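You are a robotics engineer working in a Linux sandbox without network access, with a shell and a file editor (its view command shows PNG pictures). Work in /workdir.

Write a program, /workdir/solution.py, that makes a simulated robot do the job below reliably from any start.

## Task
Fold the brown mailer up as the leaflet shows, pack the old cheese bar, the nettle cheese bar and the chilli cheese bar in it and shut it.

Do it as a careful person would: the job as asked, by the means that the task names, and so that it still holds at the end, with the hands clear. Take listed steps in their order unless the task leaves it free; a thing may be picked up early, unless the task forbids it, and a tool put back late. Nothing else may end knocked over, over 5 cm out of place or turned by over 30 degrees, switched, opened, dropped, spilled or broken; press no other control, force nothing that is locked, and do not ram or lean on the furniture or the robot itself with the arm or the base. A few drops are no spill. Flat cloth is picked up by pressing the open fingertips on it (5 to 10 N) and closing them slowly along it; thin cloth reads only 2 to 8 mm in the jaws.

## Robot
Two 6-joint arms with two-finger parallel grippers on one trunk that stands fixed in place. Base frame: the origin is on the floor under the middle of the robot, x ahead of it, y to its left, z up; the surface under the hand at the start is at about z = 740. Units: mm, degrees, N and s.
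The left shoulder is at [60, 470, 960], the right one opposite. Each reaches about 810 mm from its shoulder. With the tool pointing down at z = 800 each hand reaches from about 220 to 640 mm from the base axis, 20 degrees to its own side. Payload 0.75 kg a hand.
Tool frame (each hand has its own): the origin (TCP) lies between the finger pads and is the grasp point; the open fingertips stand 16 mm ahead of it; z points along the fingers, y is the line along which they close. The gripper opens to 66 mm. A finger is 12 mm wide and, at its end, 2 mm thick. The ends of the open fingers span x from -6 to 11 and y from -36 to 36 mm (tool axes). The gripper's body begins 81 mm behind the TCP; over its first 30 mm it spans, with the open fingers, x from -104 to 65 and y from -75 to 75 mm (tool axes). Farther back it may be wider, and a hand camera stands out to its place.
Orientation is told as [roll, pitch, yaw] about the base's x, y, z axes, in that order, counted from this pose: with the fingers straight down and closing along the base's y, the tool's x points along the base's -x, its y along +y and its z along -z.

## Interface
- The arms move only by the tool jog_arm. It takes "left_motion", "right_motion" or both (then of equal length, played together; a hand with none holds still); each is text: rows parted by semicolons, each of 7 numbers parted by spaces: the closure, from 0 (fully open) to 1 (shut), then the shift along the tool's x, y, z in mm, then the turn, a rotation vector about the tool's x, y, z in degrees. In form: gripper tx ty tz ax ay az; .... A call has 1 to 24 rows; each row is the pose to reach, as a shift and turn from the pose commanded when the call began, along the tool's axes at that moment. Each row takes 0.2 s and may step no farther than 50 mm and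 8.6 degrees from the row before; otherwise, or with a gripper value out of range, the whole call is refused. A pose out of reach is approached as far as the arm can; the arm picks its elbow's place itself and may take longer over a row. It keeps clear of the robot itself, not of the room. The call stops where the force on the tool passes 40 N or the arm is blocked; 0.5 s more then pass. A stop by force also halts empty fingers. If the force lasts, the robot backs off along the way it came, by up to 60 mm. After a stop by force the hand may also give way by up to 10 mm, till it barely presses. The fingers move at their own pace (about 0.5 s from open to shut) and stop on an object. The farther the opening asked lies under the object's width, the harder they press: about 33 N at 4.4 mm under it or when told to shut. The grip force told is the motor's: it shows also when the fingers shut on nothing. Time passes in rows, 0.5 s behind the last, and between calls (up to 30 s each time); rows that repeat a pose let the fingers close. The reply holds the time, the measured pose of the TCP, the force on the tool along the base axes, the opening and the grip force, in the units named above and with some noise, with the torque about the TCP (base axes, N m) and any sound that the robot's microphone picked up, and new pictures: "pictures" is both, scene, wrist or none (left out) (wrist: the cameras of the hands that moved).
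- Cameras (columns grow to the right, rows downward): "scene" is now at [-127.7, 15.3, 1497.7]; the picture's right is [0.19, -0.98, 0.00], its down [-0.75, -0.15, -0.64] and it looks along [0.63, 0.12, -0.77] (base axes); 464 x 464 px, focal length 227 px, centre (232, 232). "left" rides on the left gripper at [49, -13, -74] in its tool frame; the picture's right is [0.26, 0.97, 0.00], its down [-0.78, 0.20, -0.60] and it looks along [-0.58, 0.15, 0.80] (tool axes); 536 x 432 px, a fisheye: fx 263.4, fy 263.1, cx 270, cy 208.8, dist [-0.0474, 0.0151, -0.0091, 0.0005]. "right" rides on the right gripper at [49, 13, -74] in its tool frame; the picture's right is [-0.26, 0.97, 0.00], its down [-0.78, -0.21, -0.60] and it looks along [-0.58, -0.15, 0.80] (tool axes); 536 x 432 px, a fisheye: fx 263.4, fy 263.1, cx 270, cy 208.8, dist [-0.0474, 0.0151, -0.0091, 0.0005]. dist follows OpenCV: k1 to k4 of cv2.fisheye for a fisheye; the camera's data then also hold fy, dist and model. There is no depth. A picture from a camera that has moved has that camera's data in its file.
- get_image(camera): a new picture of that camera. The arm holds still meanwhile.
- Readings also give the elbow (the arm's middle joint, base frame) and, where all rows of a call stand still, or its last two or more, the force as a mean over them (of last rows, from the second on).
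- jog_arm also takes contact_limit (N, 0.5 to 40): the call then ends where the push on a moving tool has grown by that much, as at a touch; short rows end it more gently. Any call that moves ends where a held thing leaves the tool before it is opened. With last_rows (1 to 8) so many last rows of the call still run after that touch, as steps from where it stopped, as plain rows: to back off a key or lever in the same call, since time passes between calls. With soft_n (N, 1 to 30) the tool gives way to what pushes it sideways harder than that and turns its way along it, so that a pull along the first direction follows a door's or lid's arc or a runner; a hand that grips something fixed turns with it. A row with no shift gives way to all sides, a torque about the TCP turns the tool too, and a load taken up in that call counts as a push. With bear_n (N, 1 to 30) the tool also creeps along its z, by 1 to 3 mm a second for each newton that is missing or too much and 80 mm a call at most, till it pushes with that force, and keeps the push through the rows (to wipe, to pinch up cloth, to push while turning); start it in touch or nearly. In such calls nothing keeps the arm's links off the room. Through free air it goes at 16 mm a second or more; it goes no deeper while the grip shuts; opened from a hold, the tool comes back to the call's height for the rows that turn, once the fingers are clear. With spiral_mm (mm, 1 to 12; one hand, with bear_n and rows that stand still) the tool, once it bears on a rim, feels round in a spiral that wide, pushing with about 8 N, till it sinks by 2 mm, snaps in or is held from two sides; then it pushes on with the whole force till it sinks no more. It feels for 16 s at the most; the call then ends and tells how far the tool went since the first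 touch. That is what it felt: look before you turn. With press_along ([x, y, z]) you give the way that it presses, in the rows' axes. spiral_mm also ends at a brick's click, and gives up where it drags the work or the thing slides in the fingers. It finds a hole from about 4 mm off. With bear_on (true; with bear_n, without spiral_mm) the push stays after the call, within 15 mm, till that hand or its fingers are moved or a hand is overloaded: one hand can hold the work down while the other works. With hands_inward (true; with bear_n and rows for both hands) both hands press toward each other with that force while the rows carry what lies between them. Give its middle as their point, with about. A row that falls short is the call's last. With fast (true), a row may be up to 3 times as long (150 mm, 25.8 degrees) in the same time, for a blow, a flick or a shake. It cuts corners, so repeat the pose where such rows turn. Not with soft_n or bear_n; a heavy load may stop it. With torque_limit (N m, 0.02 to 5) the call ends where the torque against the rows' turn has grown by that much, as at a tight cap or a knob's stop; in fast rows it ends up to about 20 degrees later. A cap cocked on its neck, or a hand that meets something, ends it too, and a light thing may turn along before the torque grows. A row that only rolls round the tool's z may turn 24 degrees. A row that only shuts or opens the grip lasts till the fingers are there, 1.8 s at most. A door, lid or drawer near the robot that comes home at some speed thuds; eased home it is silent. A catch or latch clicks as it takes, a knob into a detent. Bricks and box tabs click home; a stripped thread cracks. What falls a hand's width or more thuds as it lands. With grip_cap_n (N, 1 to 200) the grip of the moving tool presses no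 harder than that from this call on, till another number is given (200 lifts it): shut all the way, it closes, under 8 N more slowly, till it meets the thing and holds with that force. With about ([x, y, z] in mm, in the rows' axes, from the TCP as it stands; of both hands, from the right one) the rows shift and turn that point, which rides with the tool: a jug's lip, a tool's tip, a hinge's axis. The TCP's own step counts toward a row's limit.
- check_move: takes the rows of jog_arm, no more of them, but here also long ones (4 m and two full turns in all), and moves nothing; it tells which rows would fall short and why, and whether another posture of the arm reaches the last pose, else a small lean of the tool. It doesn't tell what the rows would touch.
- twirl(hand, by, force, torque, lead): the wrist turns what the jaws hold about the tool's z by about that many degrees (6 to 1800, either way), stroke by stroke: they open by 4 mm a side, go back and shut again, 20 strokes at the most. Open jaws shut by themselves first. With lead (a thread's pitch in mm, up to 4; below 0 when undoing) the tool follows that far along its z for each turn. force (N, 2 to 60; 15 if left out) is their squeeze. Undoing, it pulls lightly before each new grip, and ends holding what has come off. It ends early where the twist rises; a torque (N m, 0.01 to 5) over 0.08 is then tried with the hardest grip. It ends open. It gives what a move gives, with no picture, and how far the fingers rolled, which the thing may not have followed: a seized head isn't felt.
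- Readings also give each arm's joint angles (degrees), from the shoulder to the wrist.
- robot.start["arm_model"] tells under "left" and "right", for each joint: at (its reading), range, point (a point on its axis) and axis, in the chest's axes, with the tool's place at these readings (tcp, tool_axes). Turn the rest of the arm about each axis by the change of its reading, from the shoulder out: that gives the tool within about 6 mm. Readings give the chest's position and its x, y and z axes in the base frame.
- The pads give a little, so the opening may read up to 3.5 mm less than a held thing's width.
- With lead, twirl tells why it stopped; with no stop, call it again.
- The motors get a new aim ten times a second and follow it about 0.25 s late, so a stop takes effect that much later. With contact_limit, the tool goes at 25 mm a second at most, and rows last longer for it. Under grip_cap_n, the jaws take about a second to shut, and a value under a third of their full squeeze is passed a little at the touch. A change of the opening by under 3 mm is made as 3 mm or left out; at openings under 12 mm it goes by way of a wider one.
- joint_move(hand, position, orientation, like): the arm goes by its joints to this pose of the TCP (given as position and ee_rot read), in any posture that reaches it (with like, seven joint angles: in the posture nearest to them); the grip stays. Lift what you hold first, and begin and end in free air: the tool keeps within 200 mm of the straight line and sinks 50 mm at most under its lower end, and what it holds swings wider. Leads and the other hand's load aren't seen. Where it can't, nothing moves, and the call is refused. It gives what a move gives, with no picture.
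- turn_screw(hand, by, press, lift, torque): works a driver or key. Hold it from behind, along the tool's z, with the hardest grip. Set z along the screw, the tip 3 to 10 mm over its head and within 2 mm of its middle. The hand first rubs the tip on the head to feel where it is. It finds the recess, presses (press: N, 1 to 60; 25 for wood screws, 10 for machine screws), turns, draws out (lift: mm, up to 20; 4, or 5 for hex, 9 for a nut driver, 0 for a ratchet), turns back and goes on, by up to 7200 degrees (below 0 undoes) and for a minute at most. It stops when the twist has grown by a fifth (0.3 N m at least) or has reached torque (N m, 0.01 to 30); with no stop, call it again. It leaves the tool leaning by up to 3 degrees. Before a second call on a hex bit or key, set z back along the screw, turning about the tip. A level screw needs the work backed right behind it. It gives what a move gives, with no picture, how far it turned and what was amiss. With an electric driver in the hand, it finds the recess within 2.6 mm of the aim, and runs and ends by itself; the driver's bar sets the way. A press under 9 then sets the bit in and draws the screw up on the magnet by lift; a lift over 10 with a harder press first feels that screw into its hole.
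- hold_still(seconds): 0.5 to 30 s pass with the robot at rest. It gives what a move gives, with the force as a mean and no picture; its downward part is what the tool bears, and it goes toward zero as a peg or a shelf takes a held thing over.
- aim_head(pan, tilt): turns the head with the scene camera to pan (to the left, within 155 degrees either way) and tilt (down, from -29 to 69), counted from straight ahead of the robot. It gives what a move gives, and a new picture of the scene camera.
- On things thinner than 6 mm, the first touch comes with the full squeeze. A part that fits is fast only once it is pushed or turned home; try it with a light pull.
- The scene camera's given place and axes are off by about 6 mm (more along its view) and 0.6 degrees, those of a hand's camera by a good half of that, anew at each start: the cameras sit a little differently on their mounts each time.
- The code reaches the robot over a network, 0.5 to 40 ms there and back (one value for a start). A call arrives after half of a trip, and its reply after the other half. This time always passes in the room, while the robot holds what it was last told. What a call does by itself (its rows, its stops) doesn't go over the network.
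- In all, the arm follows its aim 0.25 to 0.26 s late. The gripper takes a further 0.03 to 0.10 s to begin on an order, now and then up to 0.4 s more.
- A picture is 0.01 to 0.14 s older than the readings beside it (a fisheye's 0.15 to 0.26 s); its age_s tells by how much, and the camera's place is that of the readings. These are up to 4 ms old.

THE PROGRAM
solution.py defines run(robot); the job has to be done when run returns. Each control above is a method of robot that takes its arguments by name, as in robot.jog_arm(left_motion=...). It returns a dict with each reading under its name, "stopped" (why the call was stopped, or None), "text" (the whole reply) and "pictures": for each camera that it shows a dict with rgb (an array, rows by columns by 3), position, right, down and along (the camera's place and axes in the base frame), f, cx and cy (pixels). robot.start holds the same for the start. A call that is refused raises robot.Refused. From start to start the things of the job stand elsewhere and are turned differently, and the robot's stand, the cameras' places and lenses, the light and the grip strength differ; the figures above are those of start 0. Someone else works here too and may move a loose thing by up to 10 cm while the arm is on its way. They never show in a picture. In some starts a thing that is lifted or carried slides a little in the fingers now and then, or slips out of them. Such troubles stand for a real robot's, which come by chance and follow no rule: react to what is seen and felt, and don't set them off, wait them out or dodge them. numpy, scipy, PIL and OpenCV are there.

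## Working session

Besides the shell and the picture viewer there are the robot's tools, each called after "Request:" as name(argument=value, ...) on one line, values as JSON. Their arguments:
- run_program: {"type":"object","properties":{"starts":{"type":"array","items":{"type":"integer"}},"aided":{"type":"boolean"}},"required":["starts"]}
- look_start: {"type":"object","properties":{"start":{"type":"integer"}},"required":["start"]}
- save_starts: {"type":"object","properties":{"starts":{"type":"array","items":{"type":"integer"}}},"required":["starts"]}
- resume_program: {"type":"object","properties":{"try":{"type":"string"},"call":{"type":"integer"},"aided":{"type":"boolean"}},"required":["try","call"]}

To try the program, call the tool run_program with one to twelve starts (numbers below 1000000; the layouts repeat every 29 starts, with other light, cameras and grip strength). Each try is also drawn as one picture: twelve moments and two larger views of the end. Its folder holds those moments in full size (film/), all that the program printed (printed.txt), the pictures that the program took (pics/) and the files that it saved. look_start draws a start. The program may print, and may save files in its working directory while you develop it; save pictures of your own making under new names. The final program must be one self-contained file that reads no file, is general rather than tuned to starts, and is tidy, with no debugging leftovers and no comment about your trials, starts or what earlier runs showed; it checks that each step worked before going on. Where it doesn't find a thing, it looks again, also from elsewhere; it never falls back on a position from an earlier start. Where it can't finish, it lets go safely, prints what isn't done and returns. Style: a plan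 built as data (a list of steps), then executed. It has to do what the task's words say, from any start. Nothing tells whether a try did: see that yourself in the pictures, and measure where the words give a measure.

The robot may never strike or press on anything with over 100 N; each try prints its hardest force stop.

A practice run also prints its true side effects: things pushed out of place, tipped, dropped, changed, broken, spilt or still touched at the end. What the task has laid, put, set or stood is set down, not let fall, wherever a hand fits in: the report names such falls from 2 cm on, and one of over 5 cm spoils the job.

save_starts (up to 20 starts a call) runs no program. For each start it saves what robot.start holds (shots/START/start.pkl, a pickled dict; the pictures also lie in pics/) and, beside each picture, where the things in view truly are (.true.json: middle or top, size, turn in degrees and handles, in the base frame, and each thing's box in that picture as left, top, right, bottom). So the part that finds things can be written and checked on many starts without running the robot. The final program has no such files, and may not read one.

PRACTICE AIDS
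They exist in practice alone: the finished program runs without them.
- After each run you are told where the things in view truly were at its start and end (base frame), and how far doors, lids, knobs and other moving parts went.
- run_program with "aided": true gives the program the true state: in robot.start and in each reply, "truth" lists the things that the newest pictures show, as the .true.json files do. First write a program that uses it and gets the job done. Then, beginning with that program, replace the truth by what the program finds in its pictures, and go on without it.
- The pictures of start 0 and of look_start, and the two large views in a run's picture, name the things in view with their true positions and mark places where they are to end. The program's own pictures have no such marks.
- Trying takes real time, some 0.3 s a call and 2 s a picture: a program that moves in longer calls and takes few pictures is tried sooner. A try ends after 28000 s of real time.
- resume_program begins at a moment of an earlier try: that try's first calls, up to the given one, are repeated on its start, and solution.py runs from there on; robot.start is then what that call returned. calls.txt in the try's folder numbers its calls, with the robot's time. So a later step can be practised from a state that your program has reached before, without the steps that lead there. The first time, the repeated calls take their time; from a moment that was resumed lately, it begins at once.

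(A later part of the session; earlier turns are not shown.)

```bash
cd /workdir && for d in runs/086_start* runs/082_start*; do echo "## $d"; grep -h -E ' bent -25|light \(' $d/log.txt | cut -c1-130; done
```

```text
## runs/086_start32
685 bent -25,85,53 e2,-3,5 F-4,4,16 op34 M379,1 y4 z741 t0 Rbe=100 Rfe=102 Ri=37 Ro=91 Rt=75
   light (90.4,73.1,107.1) foot 97.0,2.5 op8.6 ff18 F [-6. -7. 18.]
793 bent -25,85,53 e1,2,-3 F-3,10,13 op31 Lbe=90 Lfe=90 Li=40 Lo=90 Lt=99
   light (90.3,80.6,99.8) foot 97.0,1.7 op9.7 ff2 F [-2.  3. 12.]
## runs/086_start34
667 bent -25,85,53 e2,1,1 F-4,8,13 op32 Rbe=95 Rfe=92 Ri=46 Ro=90 Rt=81
   light (90.2,80.1,100.2) foot 96.9,1.7 op9.6 ff2 F [-4. -5.  7.]
774 bent -25,85,53 e1,1,-2 F-3,5,9 op33 Lbe=90 Li=30 Lo=90 Lt=99
   light (90.0,80.1,100.2) foot 96.9,1.8 op9.6 ff2 F [-5.  6.  9.]
## runs/086_start36
658 bent -25,85,53 e2,-2,6 F-6,11,19 op34 Rbe=100 Rfe=108 Ri=29 Ro=92 Rt=77
   light (89.9,76.2,104.1) foot 97.0,2.2 op9.6 ff3 F [-4. -6.  8.]
766 bent -25,85,53 e-0,1,-1 F-5,7,14 op31 Lbe=90 Lfe=90 Li=32 Lo=90 Lt=100 M382,7 y1 z741 t0
   light (90.0,80.6,99.8) foot 97.0,1.7 op9.6 ff2 F [-4.  5. 11.]
## runs/086_start40
656 bent -25,85,53 e2,-1,6 F-9,8,23 op35 Rbe=101 Rfe=110 Ri=32 Ro=92 Rt=75
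   light (90.1,77.2,103.0) foot 96.9,2.1 op9.6 ff3 F [-5. -5. 10.]
764 bent -25,85,53 e-1,-0,-2 F-5,8,11 op33 Lfe=89 Li=34 Lo=88 Lt=99
   light (90.3,80.2,100.1) foot 96.9,1.7 op9.6 ff3 F [-5.  7. 11.]
## runs/086_start41
622 bent -25,85,53 e1,-1,0 F-4,6,13 op33 Rbe=92 Rfe=93 Ri=47 Ro=90 Rt=81
   light (90.0,80.1,100.3) foot 97.0,1.8 op9.6 ff3 F [-4. -4.  8.]
727 bent -25,85,53 e0,2,-2 F-5,6,11 op32 Lbe=90 Li=29 Lo=90 Lt=99
   light (90.4,79.6,100.8) foot 97.0,1.8 op8.8 ff17 F [-8.  8. 18.]
## runs/086_start44
665 bent -25,85,53 e3,-2,8 F-8,10,21 op34 Rbe=108 Rfe=113 Ri=28 Ro=92 Rt=73
   light (90.4,71.1,109.0) foot 97.0,2.8 op8.6 ff18 F [-6. -6. 17.]
808 bent -25,85,53 e0,1,-2 F-3,7,13 op31 Lbe=90 Lfe=90 Li=36 Lo=90 Lt=99
   light (90.4,80.6,99.8) foot 97.0,1.7 op9.4 ff4 F [-5.  7. 11.]
## runs/086_start45
675 bent -25,85,53 e2,-1,7 F-11,16,24 op33 Rbe=105 Rfe=108 Ri=32 Ro=92 Rt=74
   light (90.4,71.5,108.6) foot 96.9,2.7 op8.5 ff20 F [-8. -9. 19.]
782 bent -25,85,53 e-1,-1,-2 F-5,5,11 op33 Lbe=90 Lfe=90 Li=30 Lo=90 Lt=99
   light (90.4,74.6,105.6) foot 96.9,2.4 op8.5 ff22 F [-7.  8. 20.]
## runs/086_start47
642 bent -25,85,53 e3,-3,9 F-5,10,19 op34 Rbe=109 Rfe=113 Ri=27 Ro=92 Rt=74
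   light (90.2,72.2,107.9) foot 96.9,2.7 op9.4 ff3 F [-5. -6.  6.]
   light (90.2,70.3,109.7) foot 96.9,2.9 op9.4 ff3 F [-3. -5.  7.]
## runs/086_start49
660 bent -25,85,53 e2,-1,6 F-7,14,21 op32 Rbe=104 Rfe=104 Ri=35 Ro=92 Rt=74
   light (90.4,74.7,105.5) foot 96.9,2.4 op8.6 ff17 F [-7. -9. 18.]
766 bent -25,85,53 e1,0,-2 F-5,4,11 op32 Lbe=90 Lfe=90 Li=29 Lo=90 Lt=99
   light (90.3,80.7,99.7) foot 97.0,1.7 op9.4 ff4 F [-3.  6.  6.]
## runs/086_start51
610 bent -25,85,53 e1,-1,2 F-5,8,15 op32 M389,7 y-1 z741 t0 Rbe=95 Rfe=95 Ri=40 Ro=91 Rt=86
   light (90.4,72.7,107.5) foot 97.0,2.6 op8.5 ff19 F [-7. -9. 17.]
716 bent -25,85,53 e0,-1,-1 F-4,5,11 op33 Lbe=90 Lfe=90 Li=29 Lo=90 Lt=99
   light (90.4,80.6,99.8) foot 97.0,1.7 op9.4 ff4 F [-5.  7. 11.]
## runs/086_start54
656 bent -25,85,53 e2,-2,5 F-6,5,17 op34 Rbe=99 Rfe=104 Ri=37 Ro=91 Rt=75
   light (89.7,79.5,100.9) foot 97.0,1.9 op9.6 ff3 F [-2. -3.  6.]
760 bent -25,85,53 e0,-0,-1 F-3,5,9 op33 Lbe=90 Lfe=90 Li=29 Lo=90 Lt=99
   light (90.3,80.5,99.9) foot 97.0,1.7 op9.5 ff3 F [-4.  7.  9.]
## runs/086_start56
698 bent -25,85,53 e1,2,-0 F-6,11,15 op30 Rbe=92 Ri=44 Ro=90 Rt=90
   light (90.4,74.1,106.1) foot 97.0,2.4 op8.7 ff17 F [-7. -8. 18.]
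805 bent -25,85,53 e0,1,-1 F-3,6,10 op31 Lbe=90 Lfe=90 Li=29 Lo=90 Lt=99
   light (90.4,80.6,99.7) foot 96.9,1.7 op9.4 ff4 F [-5.  5.  9.]
## runs/082_start14
670 bent -25,85,53 e2,-0,3 F-6,9,17 op32 M369,-1 y3 z741 t0 Rbe=96 Rfe=100 Ri=45 Ro=91 Rt=77
   light (90.0,80.6,99.8) foot 97.0,1.7 op9.4 ff2 F [-5. -6. 11.]
774 bent -25,85,53 e0,1,-3 F-5,7,11 op32 Lbe=89 Li=33 Lo=88 Lt=99
   light (90.4,79.5,100.8) foot 96.9,1.8 op8.6 ff18 F [-8.  9. 18.]
## runs/082_start15
643 bent -25,85,53 e1,0,-3 F-5,4,6 op34 M374,-5 y9 z741 t0 Rbe=89 Rfe=89 Ri=33 Ro=89 Rt=97 b=86
   light (90.3,80.7,99.7) foot 97.0,1.7 op9.3 ff3 F [-2. -4.  6.]
750 bent -25,85,53 e1,1,-3 F-3,6,9 op32 Lbe=89 Lfe=89 Li=31 Lo=89 Lt=98
   light (90.3,80.2,100.2) foot 97.0,1.7 op9.3 ff4 F [-5.  8. 10.]
## runs/082_start16
## runs/082_start17
701 bent -25,85,53 e1,0,-3 F-4,3,8 op32 Rbe=89 Rfe=89 Ri=34 Ro=88 Rt=97 b=86
   light (90.3,80.8,99.6) foot 97.0,1.7 op9.6 ff3 F [-4. -6.  8.]
807 bent -25,85,53 e0,1,-2 F-3,7,10 op32 Lbe=90 Lfe=90 Li=29 Lo=90 Lt=99
   light (90.3,80.1,100.2) foot 96.9,1.7 op9.3 ff3 F [-5.  8.  8.]
## runs/082_start18
667 bent -25,85,53 e2,-2,6 F-9,9,20 op33 Rbe=101 Rfe=105 Ri=33 Ro=91 Rt=76
   light (90.3,79.7,100.6) foot 96.9,1.8 op9.4 ff4 F [-5. -4.  9.]
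772 bent -25,85,53 e1,2,-4 F-2,5,7 op31 Lbe=90 Lfe=90 Li=34 Lo=90 Lt=100
   light (90.3,80.4,99.9) foot 96.9,1.7 op9.4 ff4 F [-5.  7.  6.]
## runs/082_start21
727 bent -25,85,53 e1,-0,-1 F-4,4,12 op33 Rbe=94 Rfe=94 Ri=40 Ro=91 Rt=88
   light (90.3,81.2,99.2) foot 97.0,1.6 op9.6 ff3 F [-4. -5.  7.]
832 bent -25,85,53 e0,2,-2 F-4,8,11 op31 Lbe=90 Li=29 Lo=90 Lt=99
   light (90.4,74.8,105.4) foot 96.9,2.3 op8.5 ff21 F [-6.  6. 18.]
## runs/082_start23
604 bent -25,85,53 e1,-1,-2 F-2,3,6 op33 Rbe=89 Rfe=89 Ri=34 Ro=88 Rt=96
   light (90.4,80.6,99.8) foot 97.0,1.7 op9.3 ff4 F [-5. -6. 10.]
711 bent -25,85,53 e2,2,-4 F-1,6,11 op31 Lbe=90 Lfe=90 Li=33 Lo=90 Lt=100
   light (90.4,79.5,100.8) foot 96.9,1.8 op8.7 ff17 F [-6.  9. 15.]
## runs/082_start24
677 bent -25,85,53 e2,-2,4 F-7,7,16 op34 Rbe=97 Rfe=103 Ri=35 Ro=91 Rt=78
   light (90.0,80.0,100.3) foot 96.9,1.8 op9.6 ff3 F [-5. -6.  8.]
782 bent -25,85,53 e-1,1,-2 F-3,5,11 op32 Lbe=90 Lfe=90 Li=29 Lo=90 Lt=99
   light (90.3,80.9,99.5) foot 97.0,1.6 op9.6 ff3 F [-5.  6.  9.]
## runs/082_start25
## runs/082_start26
636 bent -25,85,53 e1,2,-3 F-3,8,12 op30 Rbe=90 Ri=39 Ro=89 Rt=97
   light (90.4,79.6,100.8) foot 97.0,1.8 op8.8 ff15 F [-6. -9. 16.]
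743 bent -25,85,53 e-0,-0,-4 F-6,5,10 op33 Lbe=90 Lfe=90 Li=31 Lo=90 Lt=99
   light (90.2,80.6,99.8) foot 97.0,1.7 op9.6 ff3 F [-4.  4. 10.]
## runs/082_start27
671 bent -25,85,53 e0,0,0 F-3,4,12 op32 Rbe=92 Rfe=95 Ri=42 Ro=91 Rt=84
   light (89.7,80.9,99.4) foot 96.9,1.7 op9.8 ff3 F [-3. -4.  8.]
779 bent -25,85,53 e-0,1,-4 F-1,6,8 op33 Lbe=90 Li=29 Lo=90 Lt=99
   light (90.3,80.0,100.3) foot 96.9,1.7 op9.4 ff3 F [-6.  8. 11.]
## runs/082_start28
595 bent -25,85,53 e0,-1,-0 F-4,5,11 op34 Rbe=93 Rfe=94 Ri=41 Ro=91 Rt=86
   light (90.2,80.3,100.0) foot 96.9,1.7 op9.2 ff5 F [-3. -5.  6.]
700 bent -25,85,53 e1,1,-2 F-5,5,10 op31 Lbe=90 Lfe=90 Li=28 Lo=90 Lt=99
   light (90.3,80.7,99.7) foot 97.0,1.7 op9.2 ff3 F [-4.  4.  8.]
```

```bash
cd /workdir && sed -n 1,45p runs/086_start40/log.txt | cut -c1-200; echo; for s in 36 45 49 56; do grep -B4 -A6 'fingers missed' runs/086_start$s/log.txt | cut -c1-150; echo; done; grep -B8 -A14 'limit at 42' runs/086_start44/log.txt | cut -c1-160
```

```text
== 0 find the things and learn where the hands are lead 1
    old 0.70 [581.6 216.3 157. ]
    nettle 0.63 [533.5 345.1 137. ]
    chilli 0.62 [ 530.6 -345.1   45. ]
found [344.5 -27.4  16.8] leaflet [ 643. -298.  740.] [ 747.  107. 1020.]
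calibrated 1.0 [8, 8]
head 0.9824120603015075 [-2.8 -0.7  5.4] [ 0.1  0.1 -1. ]
== 85 lay the blank out lead 1
    old 0.70 [585.  206.1 156. ]
    nettle 0.63 [538.4 335.9 135. ]
    chilli 0.63 [ 525.  -357.8   45. ]
102 LOOK 346,-35,15 d0.0,0.0,0.0 m0.96/1258 
    old left 0 16 0.81 [584.7 207.7 156. ] [-0.2  0.7 -1. ]
117 grip 2,0,6 e-1,1,-1 F-7,0,2 op46 M342,-30 y16 z741 t0
124 down 2,0,5 e0,0,0 F0,-1,4 op46
   moved old [460.  420.   23.8]
141 LOOK 346,-35,15 d-0.1,-0.2,0.0 m0.96/1246 
   drop [np.float64(-0.4), np.float64(1.5)]
156 slid 401,67,73 e1,1,-2 F6,-6,-4 op66 M301,-66 y-5 z742 t0
166 LOOK 304,-70,-6 d-0.9,0.9,0.1 m0.95/1210 
== 166 raise the back wall lead -1
176 pinch 87,96,3 e-1,-0,-0 F-4,4,22 op59
185 lifted 87,96,3 e-1,-1,0 F-6,6,27 op57 Rbe=40
200 LOOK 305,-68,-5 d-0.4,0.9,-0.1 m0.95/1218 Rbe=22(19)
218 hold -20,-0,7 e-1,-1,0 F4,6,10 op36 M301,-63 y-5 z741 t0 Rbe=19
222 clamped 87,119,19 e0,-1,2 F3,-1,4 op2 M301,-61 y-4 z741 t0 Rbe=47 b=2
226 up 68,126,28 e2,1,-1 F6,-0,-2 op2 Rbe=-4 b=73
230 moved 68,126,28 e2,6,-1 F-6,5,6 op2 M373,-11 y4 z741 t0 Rbe=-1
247 dwell 40,124,24 e1,5,-1 F5,-3,4 op2 M365,-9 y6 z744 t1 Rbe=-17 b=143
254 off 55,212,118 e-1,-0,-1 F6,-2,-4 op30 M372,-3 y3 z741 t0 Rbe=4
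274 LOOK 375,-8,2 d-0.7,0.2,0.1 m0.92/1147 b=83? Rbe=4
== 274 raise the front wall lead -1
286 pinch -55,35,3 e-3,0,-0 F-5,5,25 op60 b=83
290 lifted -55,35,3 e-6,1,0 F-1,2,24 op50 f=7
298 pinch -55,35,3 e-3,1,-0 F-6,6,27 op57 M374,-3 y2 z742 t0 b=81
306 lifted -55,35,3 e-2,1,-1 F-6,8,28 op57 f=36
raise the front wall: stopped in row 3 (right hand): the force on the tool passed its limit at 52 N (the readings are from after the stop); the commanded pose is now the measured one
326 LOOK 381,-93,2 d-1.4,-1.2,0.2 m0.65/1105 b=79(63)
== 326 raise the front wall lead -1
337 pinch -56,35,3 e-2,0,0 F-4,4,26 op58 M377,-87 y3 z741 t0 Rbe=3 b=63 f=16 thud
345 lifted -56,35,3 e-3,1,0 F-3,4,27 op54 f=45
358 LOOK 384,-90,2 d-0.6,-0.4,0.2 m0.87/1144 f=22?
374 hold 28,-36,6 e-1,-0,-0 F4,7,16 op0 M380,-84 y3 z741 t0 f=22
379 over -19,35,30 e-1,-2,3 F-11,5,12 op46 Lfe=-14 M383,-84 y4 z741 t0 Rfe=-14 f=142
395 off -85,175,139 e-2,0,2 F6,-4,-3 op62 Lfe=-10 Rfe=-10

    nettle 0.51 [503.9 431.9  -4. ]
    nettle 0.56 [504.9 435.   -4. ]
    old left 180 16 0.84 [398.9 501.8 154. ] [ 1.6  1.4 -1. ]
840 grip 2,0,6 e-2,-2,-0 F3,2,1 op0 click, click
pack the old cheese bar: the fingers missed the old bar
860 LOOK 383,7,-0 d-0.3,-0.6,-0.1 m0.92/1053 
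   in box old 0.37 [422.1 -46.9  30. ] [  71.7 -585.2   56. ]
== 860 pack the old cheese bar lead 1
   in box old 0.37 [422.1 -46.9  30. ] [  71.7 -585.2   56. ]
    old 0.67 [345.4 535.  152. ]
    nettle 0.53 [503.9 431.9  -4. ]

    nettle 0.67 [518.5 354.3 137. ]
    chilli 0.67 [ 500.2 -364.3   43. ]
    nettle left 180 16 0.76 [520.5 360.8 139. ] [-1.6  3.5  1. ]
904 grip 2,0,6 e2,-2,-3 F-4,-1,1 op0
pack the nettle cheese bar: the fingers missed the nettle bar
924 LOOK 397,-0,-3 d1.0,0.3,-0.4 m0.93/1062 
   in box nettle 0.46 [399.9 -54.3  -4. ] [ -59.2 -390.6   42. ]
== 924 pack the nettle cheese bar lead 1
   in box nettle 0.46 [399.9 -54.3  -4. ] [ -59.2 -390.6   42. ]
    nettle 0.67 [454.3 335.2 133. ]
    chilli 0.67 [ 500.2 -364.3   43. ]

    chilli 0.69 [ 366. -301.  103.]
103 LOOK 344,52,-40 d0.0,0.0,0.0 m0.95/1150 
    nettle left 0 4 0.81 [488.2 350.   94. ] [3.5 1.1 0. ]
119 grip 0,0,6 e3,-1,1 F0,1,5 op0 M349,52 y-40 z741 t0
lay the blank out: the fingers missed the nettle bar
139 LOOK 344,52,-40 d-0.1,0.0,0.0 m0.96/1158 
== 139 lay the blank out lead 1
    old 0.70 [323.4 446.2  45. ]
    nettle 0.55 [509.6 411.2 101. ]
    chilli 0.69 [ 366. -301.  103.]
159 LOOK 344,52,-40 d-0.1,0.1,0.0 m0.95/1149 

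   in box chilli 0.31 [401.9 -60.2   4. ] [-40.1 397.5 -27. ]
    chilli 0.64 [ 442.6 -459.2   32. ]
    chilli right 180 16 0.87 [ 441.4 -461.1   32. ] [-0.5 -3.4  1. ]
980 grip 2,-0,6 e-3,-1,-2 F-1,-2,2 op0
pack the chilli cheese bar: the fingers missed the chilli bar
999 LOOK 393,-5,2 d0.9,0.5,0.4 m0.91/1034 
   in box chilli 0.31 [401.9 -60.2   4. ] [-43.1 304.5 -30. ]
== 999 pack the chilli cheese bar lead -1
   in box chilli 0.31 [401.9 -60.2   4. ] [-43.1 304.5 -30. ]
    chilli 0.65 [ 445.8 -366.4   36. ]
    chilli right 180 16 0.87 [ 446.3 -367.2   34. ] [ 1.3 -2.5  0. ]

688 ridge -24,97,63 e-1,0,-0 F3,-1,27 op0 M384,0 y6 z742 t0 Rbe=90 Rfe=90 Ri=92 Ro=90 Rt=87 b=88 f=88 click, click
   pressed (89.5,87.5,91.8) foot 95.8,1.0 op0.0 ff22 F [ 0.  1. -5.]
707 LOOK 382,-0,6 d-0.6,0.5,-0.6 m0.94/1189 Ro=90
== 707 roll the left side wall in lead -1
721 pinch -8,166,3 e-1,1,-0 F-2,3,27 op60 click, click
729 lifted -8,166,3 e-1,0,0 F-2,3,26 op58 Lfe=87 Li=32 Lt=2
744 LOOK 383,0,6 d0.1,-0.3,-0.4 m0.93/1167 Li=16(13)
759 hold -8,-42,4 e1,0,-0 F3,3,23 op0 Li=13 Lt=0
roll the left side wall in: stopped in row 3 (left hand): the force on the tool passed its limit at 42 N (the readings are from after the stop); the commanded p
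783 LOOK 384,-3,6 d-0.0,0.6,-0.3 m0.93/1154 Lbe=83(87) Lo=-3? Lt=-0 Li=19(13)
== 783 roll the left side wall in lead -1
798 hold -8,-42,3 e0,-0,0 F1,-1,20 op0 M385,-4 y6 z741 t0
808 bent -25,85,53 e0,1,-2 F-3,7,13 op31 Lbe=90 Lfe=90 Li=36 Lo=90 Lt=99
   shut (90.3,72.5,107.6) foot 96.9,2.6 op8.6 ff25 F [ 4. -9. -2.]
   light (90.4,80.6,99.8) foot 97.0,1.7 op9.4 ff4 F [-5.  7. 11.]
   open (89.6,80.7,98.5) foot 95.8,1.8 op30.2 ff0 F [ 1. -2. -5.]
832 ridge -24,97,63 e-1,-0,-0 F1,-2,30 op0 Li=92 Lt=87 M390,-7 y6 z742 t0 b=89 f=89 click, click
   pressed (89.5,87.2,92.1) foot 95.8,1.0 op0.0 ff21 F [ 1. -1. -5.]
851 LOOK 388,-6,6 d0.4,0.3,-0.3 m0.93/1002 Lo=88
== 851 pack the old cheese bar lead -1
   in box old 0.43 [407.   70.5   2. ] [ -31.8 -367.8   35. ]
    old 0.72 [436.6 440.7 146. ]
    nettle 0.60 [518.6 341.5 135. ]
```

```bash
cd /workdir; ls runs/086_start47 | tr '\n' ' '
```

```text
calls.txt film film.png keep01_scene.pkl keep02_cal.pkl keep03_scene.pkl keep04_scene.pkl keep05_look.pkl keep06_bar.pkl keep07_look.pkl keep08_bar.pkl keep09_look.pkl keep10_look.pkl keep11_look.pkl keep12_look.pkl keep13_look.pkl keep14_look.pkl keep15_look.pkl keep16_look.pkl keep17_look.pkl keep18_look.pkl keep19_look.pkl keep20_look.pkl keep21_look.pkl log.txt pics printed.txt solution.py state01.pkl state02.pkl state03.pkl state04.pkl state05.pkl state06.pkl state07.pkl state08.pkl state09.pkl state10.pkl 
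```

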